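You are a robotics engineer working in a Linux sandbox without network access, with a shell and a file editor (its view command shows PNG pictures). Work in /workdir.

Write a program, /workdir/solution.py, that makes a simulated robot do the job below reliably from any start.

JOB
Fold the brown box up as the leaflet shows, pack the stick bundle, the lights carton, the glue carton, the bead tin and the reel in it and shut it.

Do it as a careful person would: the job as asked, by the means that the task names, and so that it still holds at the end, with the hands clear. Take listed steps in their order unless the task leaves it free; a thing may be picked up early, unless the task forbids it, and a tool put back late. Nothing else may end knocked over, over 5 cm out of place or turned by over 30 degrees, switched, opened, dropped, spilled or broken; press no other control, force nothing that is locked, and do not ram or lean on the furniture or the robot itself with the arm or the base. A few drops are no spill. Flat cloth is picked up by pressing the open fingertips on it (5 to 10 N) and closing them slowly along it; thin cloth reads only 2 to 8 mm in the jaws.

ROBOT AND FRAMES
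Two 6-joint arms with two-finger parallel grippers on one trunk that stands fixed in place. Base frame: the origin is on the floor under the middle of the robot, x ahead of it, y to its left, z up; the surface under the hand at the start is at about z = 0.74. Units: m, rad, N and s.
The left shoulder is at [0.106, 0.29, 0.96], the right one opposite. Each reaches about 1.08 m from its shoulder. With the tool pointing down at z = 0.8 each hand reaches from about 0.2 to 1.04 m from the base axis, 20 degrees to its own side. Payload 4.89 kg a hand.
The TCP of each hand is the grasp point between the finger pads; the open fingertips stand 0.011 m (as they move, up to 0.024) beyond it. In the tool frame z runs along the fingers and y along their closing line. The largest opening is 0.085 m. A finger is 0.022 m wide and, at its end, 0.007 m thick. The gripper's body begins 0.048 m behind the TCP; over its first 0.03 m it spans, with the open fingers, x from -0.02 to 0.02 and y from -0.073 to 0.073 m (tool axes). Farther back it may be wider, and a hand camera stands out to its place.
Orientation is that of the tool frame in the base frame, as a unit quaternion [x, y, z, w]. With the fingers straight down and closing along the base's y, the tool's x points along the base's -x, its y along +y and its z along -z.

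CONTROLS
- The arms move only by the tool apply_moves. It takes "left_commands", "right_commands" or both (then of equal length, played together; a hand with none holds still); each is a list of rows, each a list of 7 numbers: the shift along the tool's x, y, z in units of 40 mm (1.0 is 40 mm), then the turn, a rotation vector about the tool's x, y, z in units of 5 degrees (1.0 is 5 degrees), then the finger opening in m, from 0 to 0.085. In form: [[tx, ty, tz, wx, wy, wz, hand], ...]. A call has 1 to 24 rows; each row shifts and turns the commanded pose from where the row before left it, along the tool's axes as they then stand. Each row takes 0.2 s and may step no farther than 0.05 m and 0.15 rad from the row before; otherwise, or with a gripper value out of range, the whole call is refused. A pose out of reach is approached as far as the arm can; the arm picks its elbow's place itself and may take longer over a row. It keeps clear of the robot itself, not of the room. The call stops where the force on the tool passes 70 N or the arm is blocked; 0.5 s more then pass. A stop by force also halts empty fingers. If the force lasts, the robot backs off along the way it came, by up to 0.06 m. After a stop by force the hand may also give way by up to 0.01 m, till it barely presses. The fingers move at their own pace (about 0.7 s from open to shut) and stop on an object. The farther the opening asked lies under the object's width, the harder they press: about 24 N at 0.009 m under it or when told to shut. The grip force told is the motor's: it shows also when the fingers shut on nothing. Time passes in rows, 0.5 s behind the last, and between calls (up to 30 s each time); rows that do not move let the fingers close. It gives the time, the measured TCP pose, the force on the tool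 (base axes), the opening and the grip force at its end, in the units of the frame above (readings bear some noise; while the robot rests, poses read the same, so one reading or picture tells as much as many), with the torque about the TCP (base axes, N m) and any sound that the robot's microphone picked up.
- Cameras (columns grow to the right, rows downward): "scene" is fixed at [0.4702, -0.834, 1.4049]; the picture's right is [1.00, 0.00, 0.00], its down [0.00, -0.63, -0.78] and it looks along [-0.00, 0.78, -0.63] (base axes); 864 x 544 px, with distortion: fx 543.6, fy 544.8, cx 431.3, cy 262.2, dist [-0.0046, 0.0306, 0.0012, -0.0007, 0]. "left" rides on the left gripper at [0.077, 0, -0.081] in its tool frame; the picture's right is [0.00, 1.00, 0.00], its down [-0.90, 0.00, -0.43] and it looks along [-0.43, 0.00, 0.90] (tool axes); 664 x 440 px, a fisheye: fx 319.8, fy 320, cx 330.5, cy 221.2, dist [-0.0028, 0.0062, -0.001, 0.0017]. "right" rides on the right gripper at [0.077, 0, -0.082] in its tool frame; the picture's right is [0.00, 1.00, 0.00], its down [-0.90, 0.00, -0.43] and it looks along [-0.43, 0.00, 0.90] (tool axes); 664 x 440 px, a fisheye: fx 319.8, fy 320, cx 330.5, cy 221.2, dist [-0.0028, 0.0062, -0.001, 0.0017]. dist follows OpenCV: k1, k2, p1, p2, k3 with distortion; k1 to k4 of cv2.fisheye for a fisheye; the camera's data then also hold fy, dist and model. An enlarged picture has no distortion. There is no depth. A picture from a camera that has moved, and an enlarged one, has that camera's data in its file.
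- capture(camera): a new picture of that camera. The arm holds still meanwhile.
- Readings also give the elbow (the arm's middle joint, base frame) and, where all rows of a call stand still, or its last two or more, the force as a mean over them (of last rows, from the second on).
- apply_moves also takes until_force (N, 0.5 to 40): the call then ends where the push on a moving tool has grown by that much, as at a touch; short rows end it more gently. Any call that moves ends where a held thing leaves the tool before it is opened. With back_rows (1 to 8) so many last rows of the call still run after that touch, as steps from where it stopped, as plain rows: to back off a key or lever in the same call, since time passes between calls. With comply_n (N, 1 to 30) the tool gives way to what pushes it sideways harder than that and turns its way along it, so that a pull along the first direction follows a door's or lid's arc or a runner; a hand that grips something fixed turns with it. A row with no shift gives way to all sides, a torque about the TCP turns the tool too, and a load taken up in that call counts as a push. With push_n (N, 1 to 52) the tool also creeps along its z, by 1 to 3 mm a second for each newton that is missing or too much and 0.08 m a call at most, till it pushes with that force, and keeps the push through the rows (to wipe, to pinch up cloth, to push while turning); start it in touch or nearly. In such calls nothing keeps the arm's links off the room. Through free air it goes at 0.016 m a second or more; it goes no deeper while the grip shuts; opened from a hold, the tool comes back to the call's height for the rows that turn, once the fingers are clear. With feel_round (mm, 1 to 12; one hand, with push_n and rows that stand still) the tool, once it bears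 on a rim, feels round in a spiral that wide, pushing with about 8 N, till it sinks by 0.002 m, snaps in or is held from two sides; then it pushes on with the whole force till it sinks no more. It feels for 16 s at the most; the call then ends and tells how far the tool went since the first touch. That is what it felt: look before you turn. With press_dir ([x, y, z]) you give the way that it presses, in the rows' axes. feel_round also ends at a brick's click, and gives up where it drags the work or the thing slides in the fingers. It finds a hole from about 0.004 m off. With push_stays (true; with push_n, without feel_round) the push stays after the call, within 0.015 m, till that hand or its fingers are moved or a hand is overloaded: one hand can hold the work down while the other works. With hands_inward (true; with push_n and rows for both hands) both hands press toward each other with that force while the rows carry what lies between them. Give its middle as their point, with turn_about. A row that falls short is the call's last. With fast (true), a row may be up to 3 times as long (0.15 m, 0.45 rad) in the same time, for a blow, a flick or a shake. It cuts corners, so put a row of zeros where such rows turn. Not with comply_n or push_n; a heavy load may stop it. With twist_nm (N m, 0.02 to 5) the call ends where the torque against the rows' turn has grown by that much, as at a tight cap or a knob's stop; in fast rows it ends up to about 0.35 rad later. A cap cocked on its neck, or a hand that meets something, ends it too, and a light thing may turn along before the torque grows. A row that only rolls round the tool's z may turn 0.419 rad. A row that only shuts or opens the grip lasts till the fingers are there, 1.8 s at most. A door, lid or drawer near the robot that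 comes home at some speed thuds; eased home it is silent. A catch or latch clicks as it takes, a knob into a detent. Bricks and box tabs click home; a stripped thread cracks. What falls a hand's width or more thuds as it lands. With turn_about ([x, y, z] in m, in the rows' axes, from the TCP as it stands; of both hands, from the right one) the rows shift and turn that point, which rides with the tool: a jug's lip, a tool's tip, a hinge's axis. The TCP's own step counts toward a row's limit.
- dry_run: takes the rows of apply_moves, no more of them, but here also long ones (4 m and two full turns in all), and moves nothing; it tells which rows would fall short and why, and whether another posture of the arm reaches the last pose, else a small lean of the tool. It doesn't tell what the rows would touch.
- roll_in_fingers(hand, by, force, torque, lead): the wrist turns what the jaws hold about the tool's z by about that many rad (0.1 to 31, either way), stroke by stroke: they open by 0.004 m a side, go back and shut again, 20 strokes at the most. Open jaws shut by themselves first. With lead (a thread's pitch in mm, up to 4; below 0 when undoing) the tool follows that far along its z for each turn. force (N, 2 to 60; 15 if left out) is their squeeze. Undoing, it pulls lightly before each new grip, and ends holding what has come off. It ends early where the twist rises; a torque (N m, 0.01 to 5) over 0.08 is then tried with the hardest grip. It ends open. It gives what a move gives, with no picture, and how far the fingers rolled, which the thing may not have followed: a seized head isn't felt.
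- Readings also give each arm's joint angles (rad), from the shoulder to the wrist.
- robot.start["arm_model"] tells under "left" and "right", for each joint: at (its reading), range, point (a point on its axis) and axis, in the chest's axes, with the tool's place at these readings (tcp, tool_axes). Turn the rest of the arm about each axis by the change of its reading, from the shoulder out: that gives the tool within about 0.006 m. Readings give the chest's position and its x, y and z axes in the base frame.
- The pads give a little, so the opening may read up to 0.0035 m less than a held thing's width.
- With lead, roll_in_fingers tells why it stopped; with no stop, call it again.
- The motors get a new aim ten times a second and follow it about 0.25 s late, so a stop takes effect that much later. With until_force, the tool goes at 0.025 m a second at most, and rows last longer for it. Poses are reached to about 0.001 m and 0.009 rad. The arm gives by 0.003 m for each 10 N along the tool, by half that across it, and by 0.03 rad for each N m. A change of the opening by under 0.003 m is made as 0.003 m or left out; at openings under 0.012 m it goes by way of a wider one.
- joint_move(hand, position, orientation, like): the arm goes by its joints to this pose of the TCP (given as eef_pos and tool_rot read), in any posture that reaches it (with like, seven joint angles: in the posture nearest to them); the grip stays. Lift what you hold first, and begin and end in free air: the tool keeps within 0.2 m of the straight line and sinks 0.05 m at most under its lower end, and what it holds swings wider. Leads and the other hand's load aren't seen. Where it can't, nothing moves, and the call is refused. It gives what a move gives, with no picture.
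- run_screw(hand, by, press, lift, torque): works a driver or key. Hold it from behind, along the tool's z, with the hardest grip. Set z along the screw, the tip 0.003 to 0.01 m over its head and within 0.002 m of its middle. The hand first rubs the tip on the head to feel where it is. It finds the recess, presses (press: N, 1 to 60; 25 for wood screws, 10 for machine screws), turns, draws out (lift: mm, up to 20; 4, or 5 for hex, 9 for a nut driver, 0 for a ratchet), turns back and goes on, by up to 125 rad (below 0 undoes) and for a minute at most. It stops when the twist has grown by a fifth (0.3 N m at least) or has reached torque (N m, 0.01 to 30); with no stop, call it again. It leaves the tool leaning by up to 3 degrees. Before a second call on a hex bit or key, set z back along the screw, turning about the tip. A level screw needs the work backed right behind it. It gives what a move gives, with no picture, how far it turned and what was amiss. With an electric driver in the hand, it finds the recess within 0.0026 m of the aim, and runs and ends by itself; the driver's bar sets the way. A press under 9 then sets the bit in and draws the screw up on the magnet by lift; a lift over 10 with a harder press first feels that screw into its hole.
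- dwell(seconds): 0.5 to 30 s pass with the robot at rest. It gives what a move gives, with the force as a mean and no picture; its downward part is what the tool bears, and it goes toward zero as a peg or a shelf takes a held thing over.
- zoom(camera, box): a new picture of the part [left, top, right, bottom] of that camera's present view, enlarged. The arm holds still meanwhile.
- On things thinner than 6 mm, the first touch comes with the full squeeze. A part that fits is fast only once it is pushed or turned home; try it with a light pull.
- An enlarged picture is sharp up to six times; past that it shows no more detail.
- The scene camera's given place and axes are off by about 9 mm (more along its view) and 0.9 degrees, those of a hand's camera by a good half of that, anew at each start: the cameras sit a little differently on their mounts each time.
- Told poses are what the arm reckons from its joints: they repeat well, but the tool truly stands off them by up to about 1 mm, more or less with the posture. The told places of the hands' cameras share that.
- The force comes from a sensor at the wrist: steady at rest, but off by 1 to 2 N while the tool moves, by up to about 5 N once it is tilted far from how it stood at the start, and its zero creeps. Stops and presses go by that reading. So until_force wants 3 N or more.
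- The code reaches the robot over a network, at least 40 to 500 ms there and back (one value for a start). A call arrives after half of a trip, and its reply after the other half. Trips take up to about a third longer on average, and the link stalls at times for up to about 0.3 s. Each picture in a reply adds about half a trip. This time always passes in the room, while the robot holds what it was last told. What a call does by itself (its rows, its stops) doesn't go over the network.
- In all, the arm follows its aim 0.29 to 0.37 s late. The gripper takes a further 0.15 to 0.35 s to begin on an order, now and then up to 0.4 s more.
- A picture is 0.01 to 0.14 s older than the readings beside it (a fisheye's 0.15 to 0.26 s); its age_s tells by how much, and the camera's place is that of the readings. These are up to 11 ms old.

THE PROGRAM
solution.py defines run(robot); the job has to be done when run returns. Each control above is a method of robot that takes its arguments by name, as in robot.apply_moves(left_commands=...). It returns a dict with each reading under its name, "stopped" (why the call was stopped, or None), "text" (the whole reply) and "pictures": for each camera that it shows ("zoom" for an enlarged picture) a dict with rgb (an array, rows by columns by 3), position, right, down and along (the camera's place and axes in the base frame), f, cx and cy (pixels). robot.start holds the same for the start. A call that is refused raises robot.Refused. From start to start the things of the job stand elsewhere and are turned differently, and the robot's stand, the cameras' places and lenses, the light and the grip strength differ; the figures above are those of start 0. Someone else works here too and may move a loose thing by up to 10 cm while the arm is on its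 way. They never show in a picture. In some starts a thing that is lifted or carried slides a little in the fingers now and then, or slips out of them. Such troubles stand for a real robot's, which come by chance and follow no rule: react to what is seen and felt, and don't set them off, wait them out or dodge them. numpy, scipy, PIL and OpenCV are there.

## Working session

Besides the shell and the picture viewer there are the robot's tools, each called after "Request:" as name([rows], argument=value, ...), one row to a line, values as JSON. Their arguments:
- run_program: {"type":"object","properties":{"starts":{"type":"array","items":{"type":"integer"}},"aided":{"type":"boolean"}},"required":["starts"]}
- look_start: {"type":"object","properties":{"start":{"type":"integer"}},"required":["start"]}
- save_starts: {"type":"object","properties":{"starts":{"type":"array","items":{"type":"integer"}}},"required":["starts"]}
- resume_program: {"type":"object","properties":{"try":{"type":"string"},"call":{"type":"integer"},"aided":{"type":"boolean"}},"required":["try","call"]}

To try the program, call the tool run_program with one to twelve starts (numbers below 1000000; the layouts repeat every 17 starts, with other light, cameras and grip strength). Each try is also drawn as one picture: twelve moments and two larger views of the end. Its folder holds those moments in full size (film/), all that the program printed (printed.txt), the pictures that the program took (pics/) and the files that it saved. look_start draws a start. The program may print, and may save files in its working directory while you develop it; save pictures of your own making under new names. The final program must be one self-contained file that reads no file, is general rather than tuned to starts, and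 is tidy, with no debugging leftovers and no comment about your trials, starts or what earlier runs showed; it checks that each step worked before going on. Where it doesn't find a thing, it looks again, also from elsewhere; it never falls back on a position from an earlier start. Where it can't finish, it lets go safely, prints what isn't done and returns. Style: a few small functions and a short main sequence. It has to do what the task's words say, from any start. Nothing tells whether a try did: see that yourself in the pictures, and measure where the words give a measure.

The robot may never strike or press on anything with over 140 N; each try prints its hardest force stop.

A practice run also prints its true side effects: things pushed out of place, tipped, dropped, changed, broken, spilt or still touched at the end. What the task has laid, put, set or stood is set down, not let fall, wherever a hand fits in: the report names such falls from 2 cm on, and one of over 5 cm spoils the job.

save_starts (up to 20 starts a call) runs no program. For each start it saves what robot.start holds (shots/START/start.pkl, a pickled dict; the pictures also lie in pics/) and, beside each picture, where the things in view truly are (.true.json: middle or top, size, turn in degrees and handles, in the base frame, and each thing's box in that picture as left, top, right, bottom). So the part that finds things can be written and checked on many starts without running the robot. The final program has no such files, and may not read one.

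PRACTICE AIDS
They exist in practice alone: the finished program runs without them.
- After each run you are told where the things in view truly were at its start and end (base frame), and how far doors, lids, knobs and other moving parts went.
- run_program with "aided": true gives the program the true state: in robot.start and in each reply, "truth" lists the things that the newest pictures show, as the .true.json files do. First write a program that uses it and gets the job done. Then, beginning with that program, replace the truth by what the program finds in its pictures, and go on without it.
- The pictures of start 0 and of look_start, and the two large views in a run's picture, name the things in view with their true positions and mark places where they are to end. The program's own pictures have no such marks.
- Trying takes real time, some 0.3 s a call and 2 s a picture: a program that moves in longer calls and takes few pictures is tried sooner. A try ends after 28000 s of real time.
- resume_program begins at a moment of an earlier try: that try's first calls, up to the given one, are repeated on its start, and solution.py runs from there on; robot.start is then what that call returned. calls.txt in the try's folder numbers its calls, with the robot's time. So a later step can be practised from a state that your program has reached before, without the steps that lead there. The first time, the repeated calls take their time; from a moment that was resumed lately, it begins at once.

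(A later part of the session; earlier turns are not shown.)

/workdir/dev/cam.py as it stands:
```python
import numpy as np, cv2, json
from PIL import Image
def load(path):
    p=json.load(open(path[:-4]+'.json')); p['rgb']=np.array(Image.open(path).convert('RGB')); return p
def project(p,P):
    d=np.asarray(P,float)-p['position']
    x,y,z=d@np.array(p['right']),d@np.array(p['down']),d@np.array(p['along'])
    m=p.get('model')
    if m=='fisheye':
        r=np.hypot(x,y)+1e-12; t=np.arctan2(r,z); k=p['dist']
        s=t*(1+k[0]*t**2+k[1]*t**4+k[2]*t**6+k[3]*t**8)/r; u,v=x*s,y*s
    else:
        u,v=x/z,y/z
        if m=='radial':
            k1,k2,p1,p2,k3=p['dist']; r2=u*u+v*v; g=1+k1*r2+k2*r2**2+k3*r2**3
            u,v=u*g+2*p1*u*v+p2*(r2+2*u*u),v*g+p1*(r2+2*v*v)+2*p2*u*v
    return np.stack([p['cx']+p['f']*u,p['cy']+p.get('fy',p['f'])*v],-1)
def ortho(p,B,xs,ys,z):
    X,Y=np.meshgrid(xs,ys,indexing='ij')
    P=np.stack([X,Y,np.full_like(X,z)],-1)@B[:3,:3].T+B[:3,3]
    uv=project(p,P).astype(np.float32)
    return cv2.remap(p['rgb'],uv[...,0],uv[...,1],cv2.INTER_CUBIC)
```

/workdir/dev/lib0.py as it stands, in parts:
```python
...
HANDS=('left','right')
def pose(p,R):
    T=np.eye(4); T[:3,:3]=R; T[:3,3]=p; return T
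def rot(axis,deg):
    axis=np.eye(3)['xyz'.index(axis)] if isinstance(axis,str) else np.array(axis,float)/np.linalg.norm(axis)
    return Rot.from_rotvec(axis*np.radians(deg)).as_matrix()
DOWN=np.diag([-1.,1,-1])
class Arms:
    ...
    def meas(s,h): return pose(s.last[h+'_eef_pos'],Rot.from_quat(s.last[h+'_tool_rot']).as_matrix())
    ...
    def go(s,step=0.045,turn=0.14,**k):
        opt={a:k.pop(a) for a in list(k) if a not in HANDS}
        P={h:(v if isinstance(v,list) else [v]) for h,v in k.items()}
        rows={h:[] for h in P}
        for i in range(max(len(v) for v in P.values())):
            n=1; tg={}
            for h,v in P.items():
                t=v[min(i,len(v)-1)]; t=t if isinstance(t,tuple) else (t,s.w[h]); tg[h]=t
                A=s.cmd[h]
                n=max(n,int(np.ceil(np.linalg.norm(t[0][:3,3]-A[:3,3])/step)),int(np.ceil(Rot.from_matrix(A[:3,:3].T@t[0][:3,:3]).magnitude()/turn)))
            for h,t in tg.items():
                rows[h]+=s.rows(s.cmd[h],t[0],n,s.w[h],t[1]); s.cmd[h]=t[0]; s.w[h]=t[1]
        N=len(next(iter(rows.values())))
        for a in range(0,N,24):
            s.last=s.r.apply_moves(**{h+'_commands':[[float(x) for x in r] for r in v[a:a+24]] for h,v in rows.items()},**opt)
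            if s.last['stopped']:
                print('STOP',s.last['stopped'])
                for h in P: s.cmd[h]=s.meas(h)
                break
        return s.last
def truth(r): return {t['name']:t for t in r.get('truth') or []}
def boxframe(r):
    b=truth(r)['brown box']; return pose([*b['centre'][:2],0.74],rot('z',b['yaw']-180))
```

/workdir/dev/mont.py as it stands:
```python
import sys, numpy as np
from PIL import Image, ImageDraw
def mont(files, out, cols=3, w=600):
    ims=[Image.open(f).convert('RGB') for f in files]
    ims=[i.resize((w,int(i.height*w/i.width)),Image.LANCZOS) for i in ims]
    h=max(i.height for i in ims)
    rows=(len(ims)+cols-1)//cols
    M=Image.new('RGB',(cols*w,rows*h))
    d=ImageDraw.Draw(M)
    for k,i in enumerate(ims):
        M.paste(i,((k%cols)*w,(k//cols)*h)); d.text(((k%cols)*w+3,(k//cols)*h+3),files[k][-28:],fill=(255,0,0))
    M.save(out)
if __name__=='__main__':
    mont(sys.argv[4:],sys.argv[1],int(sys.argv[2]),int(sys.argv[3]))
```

Request:
run_program(starts=[10], aided=true)

```text
start 10: the program ran to its end; ended at 52 s after 41 calls; force stops 0; side effects: none; picture: runs/004_start10/film.png
truly, at the start (base frame, m): brown box middle [0.464, -0.13, 0.741], turned 179.0 degrees; stick bundle middle [0.568, 0.344, 0.754], turned -45.0 degrees; brown box inside top [0.464, -0.132, 0.743], turned 179.0 degrees; lights carton middle [0.517, 0.293, 0.754], turned -45.0 degrees; glue carton middle [0.471, 0.246, 0.753], turned -45.0 degrees; bead tin middle [0.394, 0.228, 0.753], turned -45.0 degrees; reel middle [0.454, 0.169, 0.754], turned -45.0 degrees; brown box left side middle [0.571, -0.131, 0.741], turned to -0.0 degrees (shut 90.0, open 0.0); brown box left back ear middle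 [0.57, -0.243, 0.741], turned to 0.0 degrees (shut 90.0, open 0.0); brown box left front ear middle [0.572, -0.019, 0.741], turned to -0.0 degrees (shut 90.0, open 0.0); brown box back wall middle [0.463, -0.242, 0.741], turned to -0.0 degrees (shut 90.0, open 0.0); brown box leaflet middle [0.779, -0.181, 0.873], turned -104.0 degrees; brown box front wall middle [0.465, -0.018, 0.741], turned to -0.0 degrees (shut 90.0, open 0.0); brown box wall top middle [0.465, 0.011, 0.741], turned to -0.0 degrees (shut 90.0, open 0.0); brown box right side middle [0.356, -0.129, 0.741], turned to -0.0 degrees (shut 90.0, open 0.0); brown box inner wall middle [0.465, 0.04, 0.741], turned to -0.0 degrees (shut 90.0, open 0.0)
truly, at the end (base frame, m): brown box middle [0.464, -0.13, 0.741], turned 179.0 degrees; stick bundle middle [0.568, 0.344, 0.754], turned -45.0 degrees; brown box inside top [0.464, -0.132, 0.743], turned 179.0 degrees; lights carton middle [0.517, 0.293, 0.754], turned -45.0 degrees; glue carton middle [0.471, 0.246, 0.753], turned -45.0 degrees; bead tin middle [0.394, 0.228, 0.753], turned -45.0 degrees; reel middle [0.454, 0.169, 0.754], turned -45.0 degrees; brown box lid flap middle [0.46, -0.452, 0.741], turned to 0.0 degrees (shut 90.0, open 0.0); brown box lid middle [0.461, -0.349, 0.741], turned to 0.0 degrees (shut 90.0, open 0.0); brown box right lid wing middle [0.365, -0.352, 0.741], turned to 0.0 degrees (shut 90.0, open 0.0); brown box left lid wing middle [0.558, -0.354, 0.741], turned to 0.0 degrees (shut 90.0, open 0.0); brown box back wall middle [0.463, -0.242, 0.741], turned to -0.0 degrees (shut 90.0, open 0.0); brown box right back ear middle [0.356, -0.241, 0.741], turned to 0.0 degrees (shut 90.0, open 0.0); brown box left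 back ear middle [0.57, -0.243, 0.741], turned to 0.0 degrees (shut 90.0, open 0.0); green picking tray middle [0.498, 0.273, 0.745], turned -45.0 degrees; brown box right side middle [0.356, -0.129, 0.741], turned to -0.0 degrees (shut 90.0, open 0.0)
truly, parts that move: brown box left side turns from 90 (shut) to 0 (open) degrees: -0 at the start, -0 to -0 on the way, -0 at the end; brown box left back ear turns from 90 (shut) to 0 (open) degrees: 0 at the start, 0 to 0 on the way, 0 at the end; brown box left front ear turns from 90 (shut) to 0 (open) degrees: -0 at the start, -0 to -0 on the way, -0 at the end; brown box back wall turns from 90 (shut) to 0 (open) degrees: -0 at the start, -0 to -0 on the way, -0 at the end; brown box front wall turns from 90 (shut) to 0 (open) degrees: -0 at the start, -0 to -0 on the way, -0 at the end; brown box wall top turns from 90 (shut) to 0 (open) degrees: -0 at the start, -0 to -0 on the way, -0 at the end; brown box right side turns from 90 (shut) to 0 (open) degrees: -0 at the start, -0 to -0 on the way, -0 at the end; brown box inner wall turns from 90 (shut) to 0 (open) degrees: -0 at the start, -0 to -0 on the way, -0 at the end
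 the tool got
dwell t 38.8 pos [0.4502, -0.5602, 0.7645] cmd [ 0.4502 -0.5602  0.7644] F [0.0, 0.3, 0.2] w 0.0205 None
deeper t 39.7 pos [0.4502, -0.5602, 0.7644] cmd [ 0.4502 -0.5602  0.7624] F [-1.1, 1.1, 5.3] w 0.0205 None
deeper t 40.6 pos [0.4502, -0.5603, 0.7643] cmd [ 0.4502 -0.5602  0.7604] F [-2.0, 1.5, 10.9] w 0.0205 None
same t 41.6 pos [0.4502, -0.5603, 0.7643] cmd [ 0.4502 -0.5602  0.7604] F [-2.0, 1.8, 10.9] w 0.0205 None
up t 42.5 pos [0.4502, -0.5601, 0.7798] cmd [ 0.4502 -0.5602  0.7804] F [-0.2, 0.6, -0.7] w 0.0205 None
above t 45.0 pos [0.45, -0.5603, 0.7751] cmd [ 0.45  -0.56   0.775] F [0.8, 0.3, 0.2] w 0.0 None
STOP stopped in row 8 (right hand): the force on the tool changed by as much as was asked; the commanded pose now lies on the row's line, as far along as the tool got
touch t 47.1 pos [0.4502, -0.5602, 0.7639] cmd [ 0.4502 -0.5602  0.7639] F [0.4, 0.3, 0.9] w 0.0 stopped in row 8 (right hand): the force on the tool changed by as much as was asked; the commanded pose now lies on the row's line, as far along as the tool got
time_s: 47.1
left_eef_pos: [0.6063, 0.4193, 1.0419]
left_tool_rot: [0.0, 1.0, 0.0, 0.0]
left_force: [0.5, 0.2, -0.1]
left_torque: [-0.02, 0.06, 0.0]
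left_width: 0.0853
left_grasp_force: 0.1
left_joint angles: [-0.246, 0.119, 0.0, 1.707, 1.824, 1.571, -0.246]
left_elbow: [0.1099, 0.4248, 1.382]
right_eef_pos: [0.4502, -0.5602, 0.7639]
right_tool_rot: [0.0, 1.0, 0.001, -0.001]
right_force: [0.4, 0.3, 0.9]
right_torque: [-0.04, 0.01, 0.0]
right_width: 0.0
right_grasp_force: 19.4
right_joint angles: [-0.675, 0.316, 0.0, 2.403, 2.717, 1.571, -0.675]
right_elbow: [0.168, -0.4972, 1.3638]
right joints allow a turn about the tool's z of: [3.665, -2.269]
chest position: [0.0002, 0.0001, 0.96]
chest axes: [[1.0, 0.0, 0.0], [0.0, 1.0, 0.0], [0.0, 0.0, 1.0]]
stopped in row 8 (right hand): the force on the tool changed by as much as was asked; the commanded pose now lies on the row's line, as far along as the tool got
dwell t 48.2 pos [0.4502, -0.5602, 0.7639] cmd [ 0.4502 -0.5602  0.7639] F [0.3, 0.3, 0.5] w 0.0 None
deeper t 49.1 pos [0.4502, -0.5602, 0.7639] cmd [ 0.4502 -0.5602  0.7619] F [-0.8, 1.1, 5.9] w 0.0 None
deeper t 50.0 pos [0.4502, -0.5602, 0.7638] cmd [ 0.4502 -0.5602  0.7599] F [-1.9, 1.7, 11.4] w 0.0 None
same t 51.0 pos [0.4502, -0.5602, 0.7638] cmd [ 0.4502 -0.5602  0.7599] F [-1.6, 1.5, 11.4] w 0.0 None
up t 51.9 pos [0.4499, -0.5602, 0.7801] cmd [ 0.4502 -0.5602  0.7799] F [0.1, 0.0, -0.1] w 0.0 None
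```

```bash
cd /workdir; grep -E "^(touch|deeper|same)" runs/004_start10/printed.txt | cut -c1-120
```

```text
touch t 9.1 pos [0.4497, -0.5598, 0.751] cmd [ 0.4497 -0.5598  0.751 ] F [0.4, 0.5, 0.4] w 0.0853 stopped in row 15 (rig
deeper t 11.1 pos [0.4497, -0.5598, 0.7509] cmd [ 0.4497 -0.5598  0.749 ] F [-0.8, 0.8, 5.4] w 0.0853 None
deeper t 12.0 pos [0.4497, -0.5599, 0.7509] cmd [ 0.4497 -0.5598  0.747 ] F [-1.8, 1.3, 11.2] w 0.0857 None
same t 12.9 pos [0.4497, -0.5599, 0.7509] cmd [ 0.4497 -0.5598  0.747 ] F [-1.8, 1.4, 11.2] w 0.0857 None
touch t 19.0 pos [0.45, -0.5601, 0.7588] cmd [ 0.45   -0.5601  0.7588] F [0.6, 0.3, 1.1] w 0.0605 stopped in row 11 (rig
deeper t 21.0 pos [0.45, -0.5601, 0.7587] cmd [ 0.45   -0.5601  0.7568] F [-0.7, 0.7, 5.6] w 0.0605 None
deeper t 21.9 pos [0.45, -0.5602, 0.7585] cmd [ 0.45   -0.5601  0.7548] F [-1.6, 1.0, 11.0] w 0.0612 None
same t 22.9 pos [0.45, -0.5602, 0.7585] cmd [ 0.45   -0.5601  0.7548] F [-1.7, 1.0, 11.0] w 0.0612 None
touch t 28.4 pos [0.4498, -0.5598, 0.7624] cmd [ 0.4498 -0.5598  0.7624] F [0.6, 0.0, 0.5] w 0.0403 stopped in row 9 (ri
deeper t 30.3 pos [0.4498, -0.5598, 0.7624] cmd [ 0.4498 -0.5598  0.7604] F [-0.6, 0.6, 5.7] w 0.0403 None
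deeper t 31.2 pos [0.4498, -0.5599, 0.7623] cmd [ 0.4498 -0.5598  0.7584] F [-1.7, 1.0, 11.0] w 0.0407 None
same t 32.2 pos [0.4498, -0.5599, 0.7623] cmd [ 0.4498 -0.5598  0.7584] F [-1.6, 1.0, 11.3] w 0.0407 None
touch t 37.8 pos [0.4502, -0.5602, 0.7644] cmd [ 0.4502 -0.5602  0.7644] F [-0.2, 0.4, 0.7] w 0.0205 stopped in row 8 (r
deeper t 39.7 pos [0.4502, -0.5602, 0.7644] cmd [ 0.4502 -0.5602  0.7624] F [-1.1, 1.1, 5.3] w 0.0205 None
deeper t 40.6 pos [0.4502, -0.5603, 0.7643] cmd [ 0.4502 -0.5602  0.7604] F [-2.0, 1.5, 10.9] w 0.0205 None
same t 41.6 pos [0.4502, -0.5603, 0.7643] cmd [ 0.4502 -0.5602  0.7604] F [-2.0, 1.8, 10.9] w 0.0205 None
touch t 47.1 pos [0.4502, -0.5602, 0.7639] cmd [ 0.4502 -0.5602  0.7639] F [0.4, 0.3, 0.9] w 0.0 stopped in row 8 (right
deeper t 49.1 pos [0.4502, -0.5602, 0.7639] cmd [ 0.4502 -0.5602  0.7619] F [-0.8, 1.1, 5.9] w 0.0 None
deeper t 50.0 pos [0.4502, -0.5602, 0.7638] cmd [ 0.4502 -0.5602  0.7599] F [-1.9, 1.7, 11.4] w 0.0 None
same t 51.0 pos [0.4502, -0.5602, 0.7638] cmd [ 0.4502 -0.5602  0.7599] F [-1.6, 1.5, 11.4] w 0.0 None
```

```bash
cd /workdir
cat > dev/e1.py <<'E'
def run(robot):
    A=Arms(robot); h='right'
    p=robot.start['pictures']['scene']
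    a=p['along']; C=p['position']+a*0.62
    Rx=np.stack([-a,np.cross(p['down'],-a),p['down']],1)
    print(C,np.linalg.det(Rx))
    A.go(right=pose(C+[0,0,0.03],DOWN))
    for k,(R,w) in enumerate([(Rx@rot('z',0),0.085),(Rx,0.04),(Rx,0.0),(Rx@rot('z',-90),0.0)]):
        A.go(right=(pose(C+p['down']*0.07,R),w)); A.go(right=A.cmd[h]);A.go(right=A.cmd[h])
        r=robot.zoom(camera='scene',box=[431-190,262-130,431+190,262+110])
        pickle.dump((r['pictures']['zoom'],A.meas(h)),open(f'z{k}.pkl','wb'))
E
cat dev/lib0.py dev/e1.py > solution.py
```

```text
(no output)
```

Request:
run_program(starts=[10])

```text
start 10: the program ran to its end; ended at 18 s after 17 calls; force stops 0; side effects: none; picture: runs/005_start10/film.png
truly, at the start (base frame, m): brown box middle [0.464, -0.13, 0.741], turned 179.0 degrees; stick bundle middle [0.568, 0.344, 0.754], turned -45.0 degrees; brown box inside top [0.464, -0.132, 0.743], turned 179.0 degrees; lights carton middle [0.517, 0.293, 0.754], turned -45.0 degrees; glue carton middle [0.471, 0.246, 0.753], turned -45.0 degrees; bead tin middle [0.394, 0.228, 0.753], turned -45.0 degrees; reel middle [0.454, 0.169, 0.754], turned -45.0 degrees; brown box left side middle [0.571, -0.131, 0.741], turned to -0.0 degrees (shut 90.0, open 0.0); brown box left back ear middle [0.57, -0.243, 0.741], turned to 0.0 degrees (shut 90.0, open 0.0); brown box left front ear middle [0.572, -0.019, 0.741], turned to -0.0 degrees (shut 90.0, open 0.0); brown box back wall middle [0.463, -0.242, 0.741], turned to -0.0 degrees (shut 90.0, open 0.0); brown box leaflet middle [0.779, -0.181, 0.873], turned -104.0 degrees; brown box front wall middle [0.465, -0.018, 0.741], turned to -0.0 degrees (shut 90.0, open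 0.0); brown box wall top middle [0.465, 0.011, 0.741], turned to -0.0 degrees (shut 90.0, open 0.0); brown box right side middle [0.356, -0.129, 0.741], turned to -0.0 degrees (shut 90.0, open 0.0); brown box inner wall middle [0.465, 0.04, 0.741], turned to -0.0 degrees (shut 90.0, open 0.0)
truly, at the end (base frame, m): brown box middle [0.464, -0.13, 0.741], turned 179.0 degrees; stick bundle middle [0.568, 0.344, 0.754], turned -45.0 degrees; brown box inside top [0.464, -0.132, 0.743], turned 179.0 degrees; lights carton middle [0.517, 0.293, 0.754], turned -45.0 degrees; glue carton middle [0.471, 0.246, 0.753], turned -45.0 degrees; bead tin middle [0.394, 0.228, 0.753], turned -45.0 degrees; reel middle [0.454, 0.169, 0.754], turned -45.0 degrees; brown box right lid wing middle [0.365, -0.352, 0.741], turned to 0.0 degrees (shut 90.0, open 0.0); brown box right back ear middle [0.356, -0.241, 0.741], turned to 0.0 degrees (shut 90.0, open 0.0); brown box lid middle [0.461, -0.349, 0.741], turned to 0.0 degrees (shut 90.0, open 0.0); brown box back wall middle [0.463, -0.242, 0.741], turned to -0.0 degrees (shut 90.0, open 0.0); brown box lid flap middle [0.46, -0.452, 0.741], turned to 0.0 degrees (shut 90.0, open 0.0); brown box right side middle [0.356, -0.129, 0.741], turned to -0.0 degrees (shut 90.0, open 0.0); brown box left lid wing middle [0.558, -0.354, 0.741], turned to 0.0 degrees (shut 90.0, open 0.0); brown box left back ear middle [0.57, -0.243, 0.741], turned to 0.0 degrees (shut 90.0, open 0.0); green picking tray middle [0.498, 0.273, 0.745], turned -45.0 degrees
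truly, parts that move: brown box left side turns from 90 (shut) to 0 (open) degrees: -0 at the start, -0 to -0 on the way, -0 at the end; brown box left back ear turns from 90 (shut) to 0 (open) degrees: 0 at the start, 0 to 0 on the way, 0 at the end; brown box left front ear turns from 90 (shut) to 0 (open) degrees: -0 at the start, -0 to -0 on the way, -0 at the end; brown box back wall turns from 90 (shut) to 0 (open) degrees: -0 at the start, -0 to -0 on the way, -0 at the end; brown box front wall turns from 90 (shut) to 0 (open) degrees: -0 at the start, -0 to -0 on the way, -0 at the end; brown box wall top turns from 90 (shut) to 0 (open) degrees: -0 at the start, -0 to -0 on the way, -0 at the end; brown box right side turns from 90 (shut) to 0 (open) degrees: -0 at the start, -0 to -0 on the way, -0 at the end; brown box inner wall turns from 90 (shut) to 0 (open) degrees: -0 at the start, -0 to -0 on the way, -0 at the end
[ 0.3345 -0.3022  1.0084] 1.0001299328581845
```

```bash
cd /workdir; python3 - <<'E'
import sys; sys.path.insert(0,'dev')
from cam import *; from lib0 import *
outs=[]
S=2400
for k in range(4):
    p,T=pickle.load(open(f'runs/005_start10/z{k}.pkl','rb'))
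    B=T.copy()
    if k<3: B[:3,:3]=np.stack([T[:3,2],T[:3,1],T[:3,0]],1)
    else: B[:3,:3]=np.stack([T[:3,2],T[:3,0],T[:3,1]],1)
    x0,x1=(-0.09,0.09) if k<3 else (-0.06,0.13)
    im=ortho(p,B,np.arange(-0.2,0.04,1/S),np.arange(x0,x1,1/S),0)
    im=(255*(im/255.)**0.5).astype(np.uint8)
    for y in np.arange(x0,x1-1e-6,0.01):
        c=int(round((y-x0)*S)); im[::5,c]=(0,0,255)
        if round(y*100)%2==0: cv2.putText(im,'%d'%round(y*1000),(c-10,12),0,0.4,(255,0,0))
    for x in np.arange(-0.2,0.039,0.01):
        c=int(round((x+0.2)*S)); im[c,::5]=(0,0,255); cv2.putText(im,'%d'%round(x*1000),(0,c),0,0.4,(255,0,0))
    outs.append(im)
Image.fromarray(np.hstack(outs)).save('dev/m.png')
E
```

```text
(no output)
```

View /workdir/dev/m.png

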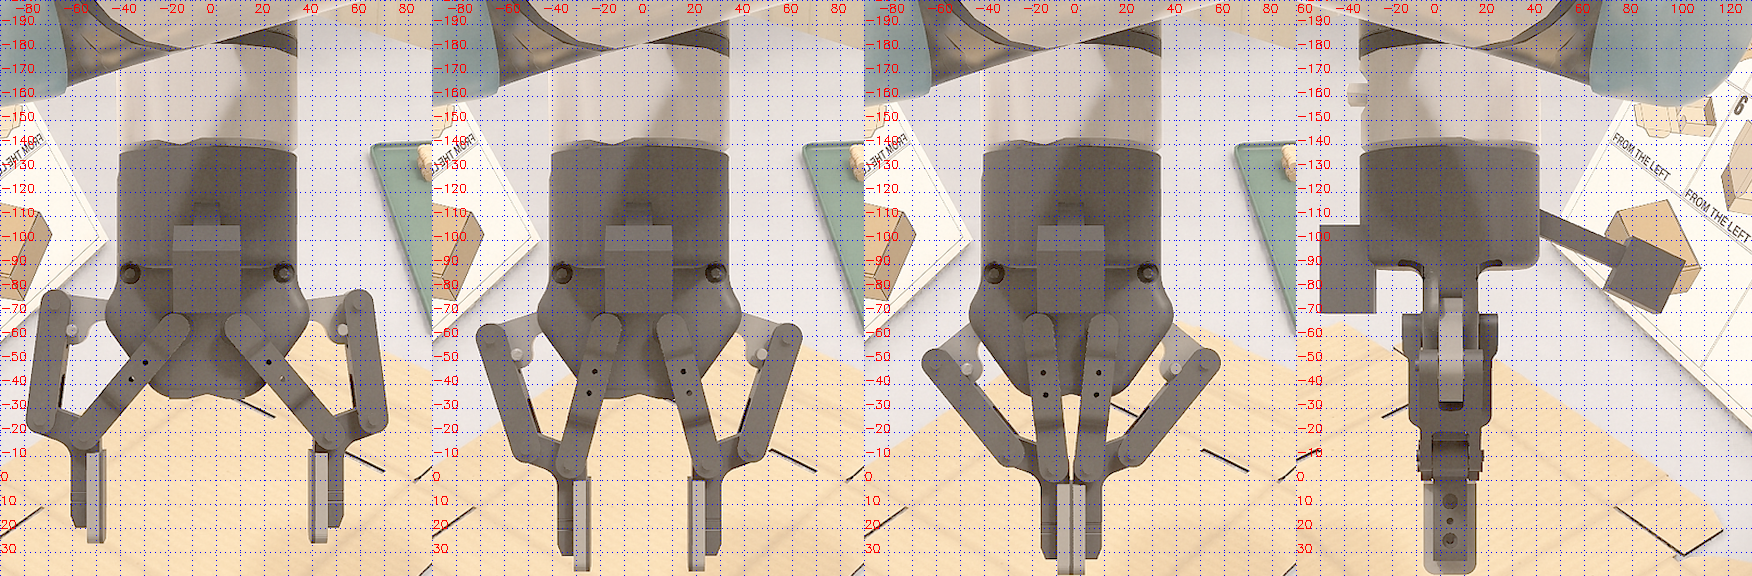

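```bash
cd /workdir; ls runs/005_start10/pics; python3 dev/mont.py dev/m.png 2 600 $(ls runs/005_start10/pics/*zoom.png | tail -2)
```

```text
000_left.json
000_left.png
000_right.json
000_right.png
000_scene.json
000_scene.png
006_zoom.json
006_zoom.png
010_zoom.json
010_zoom.png
015_zoom.json
015_zoom.png
020_zoom.json
020_zoom.png
```

View /workdir/dev/m.png

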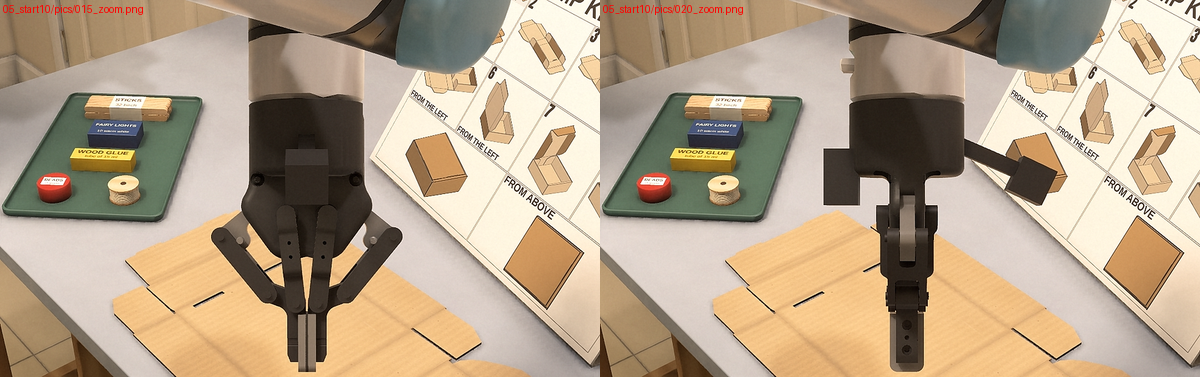

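```bash
cd /workdir
cat >> dev/lib0.py <<'E'
LOG=open('log.txt','w') if __name__!='lib0' else None
def log(*a): print(*a,file=LOG,flush=True)
def tiplen(w): return 0.0245-(0.05715-np.sqrt(0.05715**2-(w/2-0.0056)**2))
def unit(v): v=np.array(v,float); return v/np.linalg.norm(v)
def hand(p,R,w=0.0,at=(0,0,0)):
    """TCP pose (box frame) putting tool point `at` (from the middle between the tips) on p. mm in."""
    return pose(np.array(p)/1000-R@(np.array(at)/1000+[0,0,tiplen(w)]),R)
KNOWN={}
def look(robot,cams=('scene',),tag=''):
    T={}
    for c in cams: T.update(truth(robot.capture(camera=c)))
    KNOWN.update(T)
    b=T.get('brown box')
    log('LOOK',tag,b and (b['centre'],b['yaw'],b['tilt']),{k[10:]:v['now'] for k,v in T.items() if 'now' in v and abs(v['now'])>0.5})
    return T
def show(A,B,tag,hands=HANDS):
    r=A.last; s=f"{tag} t={r['time_s']}"
    for h in hands:
        m=np.linalg.inv(B)@A.meas(h); c=np.linalg.inv(B)@A.cmd[h]; w=r[h+'_width']
        s+=f" | {h[0]} tip={np.round((m[:3,3]+m[:3,2]*tiplen(w))*1000,1)} err={np.round((m[:3,3]-c[:3,3])*1000,1)} F={np.round(B[:3,:3].T@r[h+'_force'],1)} w={w*1000:.1f}"
    snd=[l for l in r['text'].split('\n') if ':' not in l or 'sound' in l or 'hear' in l]
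    log(s,snd or '')
E
sed -i "s/print('STOP',s.last\['stopped'\])/log('STOP',s.last['stopped'][:90])/" dev/lib0.py
cat > dev/e1.py <<'E'
def run(robot):
    A=Arms(robot); B=boxframe(robot.start)
    RL=rot('x',-25)@rot('z',-90)@DOWN; RR=rot('x',0)@DOWN
    A.go(left=[(B@hand([10,50,200],RL),0.0),B@hand([10,50,15],RL)],right=[(B@hand([-155,-30,200],RR),0.0),B@hand([-155,-30,10],RR)]); show(A,B,'above')
    A.go(left=B@hand([10,50,-5],RL),until_force=5,step=0.002); show(A,B,'touch')
    A.go(left=pose(A.cmd['left'][:3,3]-[0,0,0.005],A.cmd['left'][:3,:3])); show(A,B,'press')
    A.go(right=B@hand([-155,-30,0.4],RR)); show(A,B,'low')
    A.go(right=B@hand([-135,-30,0.4],RR),until_force=4,step=0.001); show(A,B,'edge')
    x0=(np.linalg.inv(B)@A.meas('right'))[0,3]*1000+11
    log('edge at',x0)
    r=51.5-1.0; hx=x0+51.5
    def arc(a): a=np.radians(a); return B@hand([hx-r*np.cos(a)-1.5*np.sin(a),-30,0.4+r*np.sin(a)],RR,at=(-11,0,0))
    for a in (0,3,6,10,20,30,45,60):
        A.go(right=arc(a),step=0.002); show(A,B,f'arc{a}')
        if a in(10,30,60): look(robot,('right',))
    look(robot)
    A.go(right=B@hand([-150,-30,30],RR,at=(-11,0,0)),step=0.005); look(robot,('right','scene'),'released')
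E
cat dev/lib0.py dev/e1.py > solution.py
```

```text
(no output)
```

Request:
run_program(starts=[10], aided=true)

```text
start 10: the program ran to its end; ended at 27 s after 20 calls; force stops 0; side effects: kit box is still touched; picture: runs/006_start10/film.png
truly, at the start (base frame, m): brown box middle [0.464, -0.13, 0.741], turned 179.0 degrees; stick bundle middle [0.568, 0.344, 0.754], turned -45.0 degrees; brown box inside top [0.464, -0.132, 0.743], turned 179.0 degrees; lights carton middle [0.517, 0.293, 0.754], turned -45.0 degrees; glue carton middle [0.471, 0.246, 0.753], turned -45.0 degrees; bead tin middle [0.394, 0.228, 0.753], turned -45.0 degrees; reel middle [0.454, 0.169, 0.754], turned -45.0 degrees; brown box left side middle [0.571, -0.131, 0.741], turned to -0.0 degrees (shut 90.0, open 0.0); brown box left back ear middle [0.57, -0.243, 0.741], turned to 0.0 degrees (shut 90.0, open 0.0); brown box left front ear middle [0.572, -0.019, 0.741], turned to -0.0 degrees (shut 90.0, open 0.0); brown box back wall middle [0.463, -0.242, 0.741], turned to -0.0 degrees (shut 90.0, open 0.0); brown box leaflet middle [0.779, -0.181, 0.873], turned -104.0 degrees; brown box front wall middle [0.465, -0.018, 0.741], turned to -0.0 degrees (shut 90.0, open 0.0); brown box wall top middle [0.465, 0.011, 0.741], turned to -0.0 degrees (shut 90.0, open 0.0); brown box right side middle [0.356, -0.129, 0.741], turned to -0.0 degrees (shut 90.0, open 0.0); brown box inner wall middle [0.465, 0.04, 0.741], turned to -0.0 degrees (shut 90.0, open 0.0)
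truly, at the end (base frame, m): brown box middle [0.465, -0.13, 0.741], turned 180.0 degrees; stick bundle middle [0.568, 0.344, 0.754], turned -45.0 degrees; brown box inside top [0.465, -0.132, 0.743], turned 180.0 degrees; lights carton middle [0.517, 0.293, 0.754], turned -45.0 degrees; glue carton middle [0.471, 0.246, 0.753], turned -45.0 degrees; bead tin middle [0.394, 0.228, 0.753], turned -45.0 degrees; reel middle [0.454, 0.169, 0.754], turned -45.0 degrees; brown box front wall middle [0.465, -0.018, 0.742], turned to 0.0 degrees (shut 90.0, open 0.0); brown box right side middle [0.358, -0.13, 0.742], turned to 0.0 degrees (shut 90.0, open 0.0); brown box wall top middle [0.466, 0.011, 0.742], turned to -0.0 degrees (shut 90.0, open 0.0); brown box right back ear middle [0.358, -0.241, 0.742], turned to 0.0 degrees (shut 90.0, open 0.0); brown box inner wall middle [0.466, 0.04, 0.742], turned to -0.0 degrees (shut 90.0, open 0.0); brown box left front ear middle [0.573, -0.018, 0.742], turned to 0.0 degrees (shut 90.0, open 0.0); brown box left side middle [0.572, -0.13, 0.742], turned to 0.0 degrees (shut 90.0, open 0.0); brown box right front ear middle [0.358, -0.017, 0.742], turned to 0.0 degrees (shut 90.0, open 0.0); brown box back wall middle [0.465, -0.242, 0.741], turned to 0.0 degrees (shut 90.0, open 0.0)
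truly, parts that move: brown box left side turns from 90 (shut) to 0 (open) degrees: -0 at the start, -0 to -0 on the way, 0 at the end; brown box left back ear turns from 90 (shut) to 0 (open) degrees: 0 at the start, 0 to 0 on the way, 0 at the end; brown box left front ear turns from 90 (shut) to 0 (open) degrees: -0 at the start, -0 to -0 on the way, 0 at the end; brown box back wall turns from 90 (shut) to 0 (open) degrees: -0 at the start, -0 to -0 on the way, 0 at the end; brown box front wall turns from 90 (shut) to 0 (open) degrees: -0 at the start, -0 to -0 on the way, 0 at the end; brown box wall top turns from 90 (shut) to 0 (open) degrees: -0 at the start, -0 to -0 on the way, -0 at the end; brown box right side turns from 90 (shut) to 0 (open) degrees: -0 at the start, -0 to -0 on the way, 0 at the end; brown box inner wall turns from 90 (shut) to 0 (open) degrees: -0 at the start, -0 to -0 on the way, -0 at the end
```

```bash
cd /workdir; d=$(ls -d runs/* | tail -1); cat $d/log.txt; python3 dev/mont.py dev/m.png 3 600 $(ls $d/pics/*.png | tail -6)
```

```text
above t=4.1 | l tip=[10.2 50.2 15.4] err=[0.1 0.1 0.4] F=[-0.2  0.2  0.1] w=0.0 | r tip=[-155.   -30.    10.1] err=[ 0.  -0.   0.1] F=[ 0.2  0.  -0.1] w=0.0 
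STOP stopped in row 8 (left hand): the force on the tool changed by as much as was asked; the c
touch t=6.2 | l tip=[10.2 49.8  7.7] err=[0. 0. 0.] F=[0.1 0.5 1. ] w=0.0 | r tip=[-155.  -30.   10.] err=[ 0. -0. -0.] F=[0.3 0.2 0.1] w=0.0 
press t=7.1 | l tip=[10.2 49.7  7.3] err=[-0.1 -0.1  4.6] F=[-2.1  1.  10.9] w=0.0 | r tip=[-155.1  -30.    10.1] err=[-0.1 -0.   0.1] F=[ 0.2 -0.1  0.2] w=0.0 
low t=8.1 | l tip=[10.2 49.7  7.3] err=[-0.1 -0.1  4.6] F=[-2.1  1.  10.9] w=0.0 | r tip=[-155.2  -29.6    1. ] err=[-0.2  0.4  0.6] F=[-0.   0.2  0.2] w=0.0 
STOP stopped in row 16 (right hand): the force on the tool changed by as much as was asked; the
edge t=11.8 | l tip=[10.4 49.8  7.7] err=[0.2 0.  5. ] F=[0.9 0.  0.7] w=0.0 | r tip=[-142.8  -30.2    0.5] err=[0. 0. 0.] F=[-0.2  0.3  0. ] w=0.0 
edge at -131.7947430575982
arc0 t=12.7 | l tip=[10.2 49.8  7.7] err=[0. 0. 5.] F=[0.1 0.3 0.8] w=0.0 | r tip=[-141.8  -30.1    0.5] err=[ 0.1 -0.1  0.1] F=[-0.9  0.2  0.7] w=0.0 
arc3 t=13.8 | l tip=[10.2 49.8  7.7] err=[0. 0. 5.] F=[-0.1 -0.   0.6] w=0.0 | r tip=[-141.7  -30.1    2.8] err=[ 0.1 -0.1 -0.3] F=[-0.3  0.6 -0.3] w=0.0 
arc6 t=14.9 | l tip=[10.2 49.8  7.7] err=[0. 0. 5.] F=[-0.3 -0.1  0.8] w=0.0 | r tip=[-141.6  -29.9    5.6] err=[ 0.1  0.1 -0.1] F=[-0.3  0.3 -0.3] w=0.0 
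arc10 t=16.1 | l tip=[10.2 49.8  7.7] err=[0. 0. 5.] F=[-0.2 -0.   0.8] w=0.0 | r tip=[-141.4  -29.9    8.7] err=[-0.1  0.1 -0.5] F=[ 0.2  0.2 -0.2] w=0.0 
LOOK  ([0.465, -0.13, 0.741], 180.0, 0) {}
arc20 t=17.9 | l tip=[10.2 49.8  7.7] err=[0. 0. 5.] F=[0.1 0.1 1.1] w=0.0 | r tip=[-139.3  -29.7   17.4] err=[ 0.1  0.3 -0.3] F=[ 0.2  0.  -0.2] w=0.0 
arc30 t=19.6 | l tip=[10.2 49.8  7.7] err=[0. 0. 5.] F=[0.1 0.4 0.9] w=0.0 | r tip=[-135.7  -30.3   25.5] err=[ 0.1 -0.3 -0.2] F=[ 0.2  0.1 -0.6] w=0.0 
LOOK  ([0.465, -0.13, 0.741], 180.0, 0) {}
arc45 t=21.9 | l tip=[10.2 49.8  7.7] err=[0. 0. 5.] F=[0.  0.  0.4] w=0.0 | r tip=[-127.9  -29.9   35.9] err=[ 0.2  0.1 -0.2] F=[ 0.1 -0.1 -0.4] w=0.0 
arc60 t=24.0 | l tip=[10.2 49.8  7.7] err=[0. 0. 5.] F=[0.1 0.  0.7] w=0.0 | r tip=[-117.6  -29.5   43.7] err=[ 0.3  0.5 -0.5] F=[-0.1 -0.2 -0.4] w=0.0 
LOOK  ([0.465, -0.13, 0.741], 180.0, 0) {}
LOOK  ([0.465, -0.13, 0.741], 180.0, 0) {}
LOOK released ([0.465, -0.13, 0.741], 180.0, 0) {}
```

View /workdir/dev/m.png

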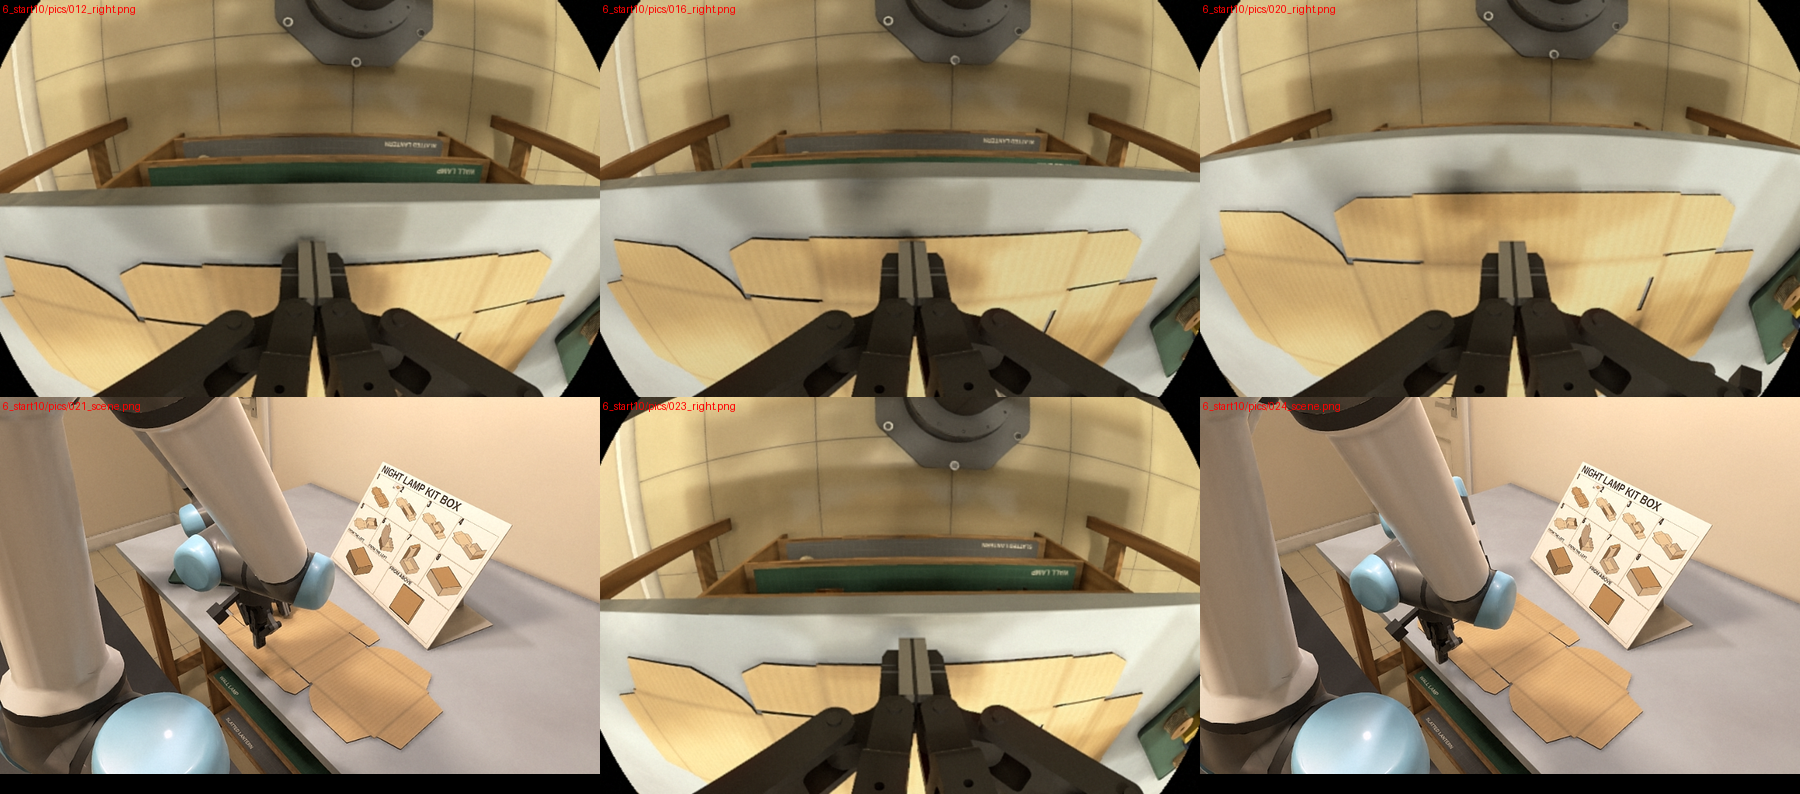

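```bash
cd /workdir; sed -i "s/for h in P: s.cmd\[h\]=s.meas(h)/for h in HANDS: s.cmd[h]=s.meas(h)/" dev/lib0.py
cat > dev/e1.py <<'E'
def run(robot):
    A=Arms(robot); B=boxframe(robot.start)
    RL=rot('x',-25)@rot('z',-90)@DOWN; RR=rot('x',0)@DOWN
    A.go(left=[(B@hand([10,30,200],RL),0.0),B@hand([10,30,15],RL)],right=[(B@hand([-155,-30,200],RR),0.0),B@hand([-155,-30,10],RR)]); show(A,B,'above')
    A.go(left=B@hand([10,30,-1],RL),step=0.004); show(A,B,'press')
    A.go(right=B@hand([-150,-30,0.0],RR)); show(A,B,'low')
    for x in np.arange(-145,-138,0.5):
        A.go(right=B@hand([x,-30,0.0],RR)); show(A,B,'edge')
        if (B[:3,:3].T@A.last['right_force'])[0]<-5: break
    x0=x+11
    r=51.5; hx=x0+51.5
    def arc(a): a=np.radians(a); return B@hand([hx-r*np.cos(a)-1.5*np.sin(a),-30,0.0+r*np.sin(a)],RR,at=(-11,0,0))
    for a in (2,4,6,10,20,30,45,60):
        A.go(right=arc(a),step=0.002); show(A,B,f'arc{a}')
        if a in(10,30,60): look(robot,('right',))
    look(robot)
    A.go(right=B@hand([-150,-30,30],RR,at=(-11,0,0)),step=0.005); look(robot,('right','scene'),'released')
E
cat dev/lib0.py dev/e1.py > solution.py
cat > dev/last.sh <<'E'
#!/bin/bash
# usage: last.sh [npics] [cols] [width]
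d=$(ls -d /workdir/runs/* | tail -1); cat $d/log.txt
[ -n "$1" ] && python3 /workdir/dev/mont.py /workdir/dev/m.png ${2:-3} ${3:-500} $(ls $d/pics/*.png | grep -v /000_ | tail -$1)
true
E
chmod +x dev/last.sh
```

```text
(no output)
```

Request:
run_program(starts=[10], aided=true)

```text
start 10: the program ran to its end; ended at 30 s after 27 calls; force stops 0; side effects: kit box is still touched; picture: runs/007_start10/film.png
truly, at the start (base frame, m): brown box middle [0.464, -0.13, 0.741], turned 179.0 degrees; stick bundle middle [0.568, 0.344, 0.754], turned -45.0 degrees; brown box inside top [0.464, -0.132, 0.743], turned 179.0 degrees; lights carton middle [0.517, 0.293, 0.754], turned -45.0 degrees; glue carton middle [0.471, 0.246, 0.753], turned -45.0 degrees; bead tin middle [0.394, 0.228, 0.753], turned -45.0 degrees; reel middle [0.454, 0.169, 0.754], turned -45.0 degrees; brown box left side middle [0.571, -0.131, 0.741], turned to -0.0 degrees (shut 90.0, open 0.0); brown box left back ear middle [0.57, -0.243, 0.741], turned to 0.0 degrees (shut 90.0, open 0.0); brown box left front ear middle [0.572, -0.019, 0.741], turned to -0.0 degrees (shut 90.0, open 0.0); brown box back wall middle [0.463, -0.242, 0.741], turned to -0.0 degrees (shut 90.0, open 0.0); brown box leaflet middle [0.779, -0.181, 0.873], turned -104.0 degrees; brown box front wall middle [0.465, -0.018, 0.741], turned to -0.0 degrees (shut 90.0, open 0.0); brown box wall top middle [0.465, 0.011, 0.741], turned to -0.0 degrees (shut 90.0, open 0.0); brown box right side middle [0.356, -0.129, 0.741], turned to -0.0 degrees (shut 90.0, open 0.0); brown box inner wall middle [0.465, 0.04, 0.741], turned to -0.0 degrees (shut 90.0, open 0.0)
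truly, at the end (base frame, m): brown box middle [0.465, -0.13, 0.741], turned 180.0 degrees; stick bundle middle [0.568, 0.344, 0.754], turned -45.0 degrees; brown box inside top [0.465, -0.132, 0.743], turned 180.0 degrees; lights carton middle [0.517, 0.293, 0.754], turned -45.0 degrees; glue carton middle [0.471, 0.246, 0.753], turned -45.0 degrees; bead tin middle [0.394, 0.228, 0.753], turned -45.0 degrees; reel middle [0.454, 0.169, 0.754], turned -45.0 degrees; brown box front wall middle [0.465, -0.018, 0.741], turned to 0.0 degrees (shut 90.0, open 0.0); brown box right side middle [0.357, -0.13, 0.742], turned to 0.4 degrees (shut 90.0, open 0.0); brown box wall top middle [0.465, 0.011, 0.742], turned to -0.0 degrees (shut 90.0, open 0.0); brown box left side middle [0.572, -0.131, 0.742], turned to 0.0 degrees (shut 90.0, open 0.0); brown box right back ear middle [0.357, -0.242, 0.742], turned to 0.0 degrees (shut 90.0, open 0.0); brown box left front ear middle [0.572, -0.019, 0.742], turned to 0.0 degrees (shut 90.0, open 0.0); brown box inner wall middle [0.466, 0.039, 0.742], turned to -0.0 degrees (shut 90.0, open 0.0); brown box right front ear middle [0.358, -0.017, 0.742], turned to 0.0 degrees (shut 90.0, open 0.0); brown box back wall middle [0.464, -0.243, 0.741], turned to 0.0 degrees (shut 90.0, open 0.0)
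truly, parts that move: brown box left side turns from 90 (shut) to 0 (open) degrees: -0 at the start, -0 to -0 on the way, 0 at the end; brown box left back ear turns from 90 (shut) to 0 (open) degrees: 0 at the start, 0 to 0 on the way, 0 at the end; brown box left front ear turns from 90 (shut) to 0 (open) degrees: -0 at the start, -0 to -0 on the way, 0 at the end; brown box back wall turns from 90 (shut) to 0 (open) degrees: -0 at the start, -0 to -0 on the way, 0 at the end; brown box front wall turns from 90 (shut) to 0 (open) degrees: -0 at the start, -0 to -0 on the way, 0 at the end; brown box wall top turns from 90 (shut) to 0 (open) degrees: -0 at the start, -0 to -0 on the way, -0 at the end; brown box right side turns from 90 (shut) to 0 (open) degrees: -0 at the start, -0 to 5.2 on the way, 0.4 at the end; brown box inner wall turns from 90 (shut) to 0 (open) degrees: -0 at the start, -0 to -0 on the way, -0 at the end
```

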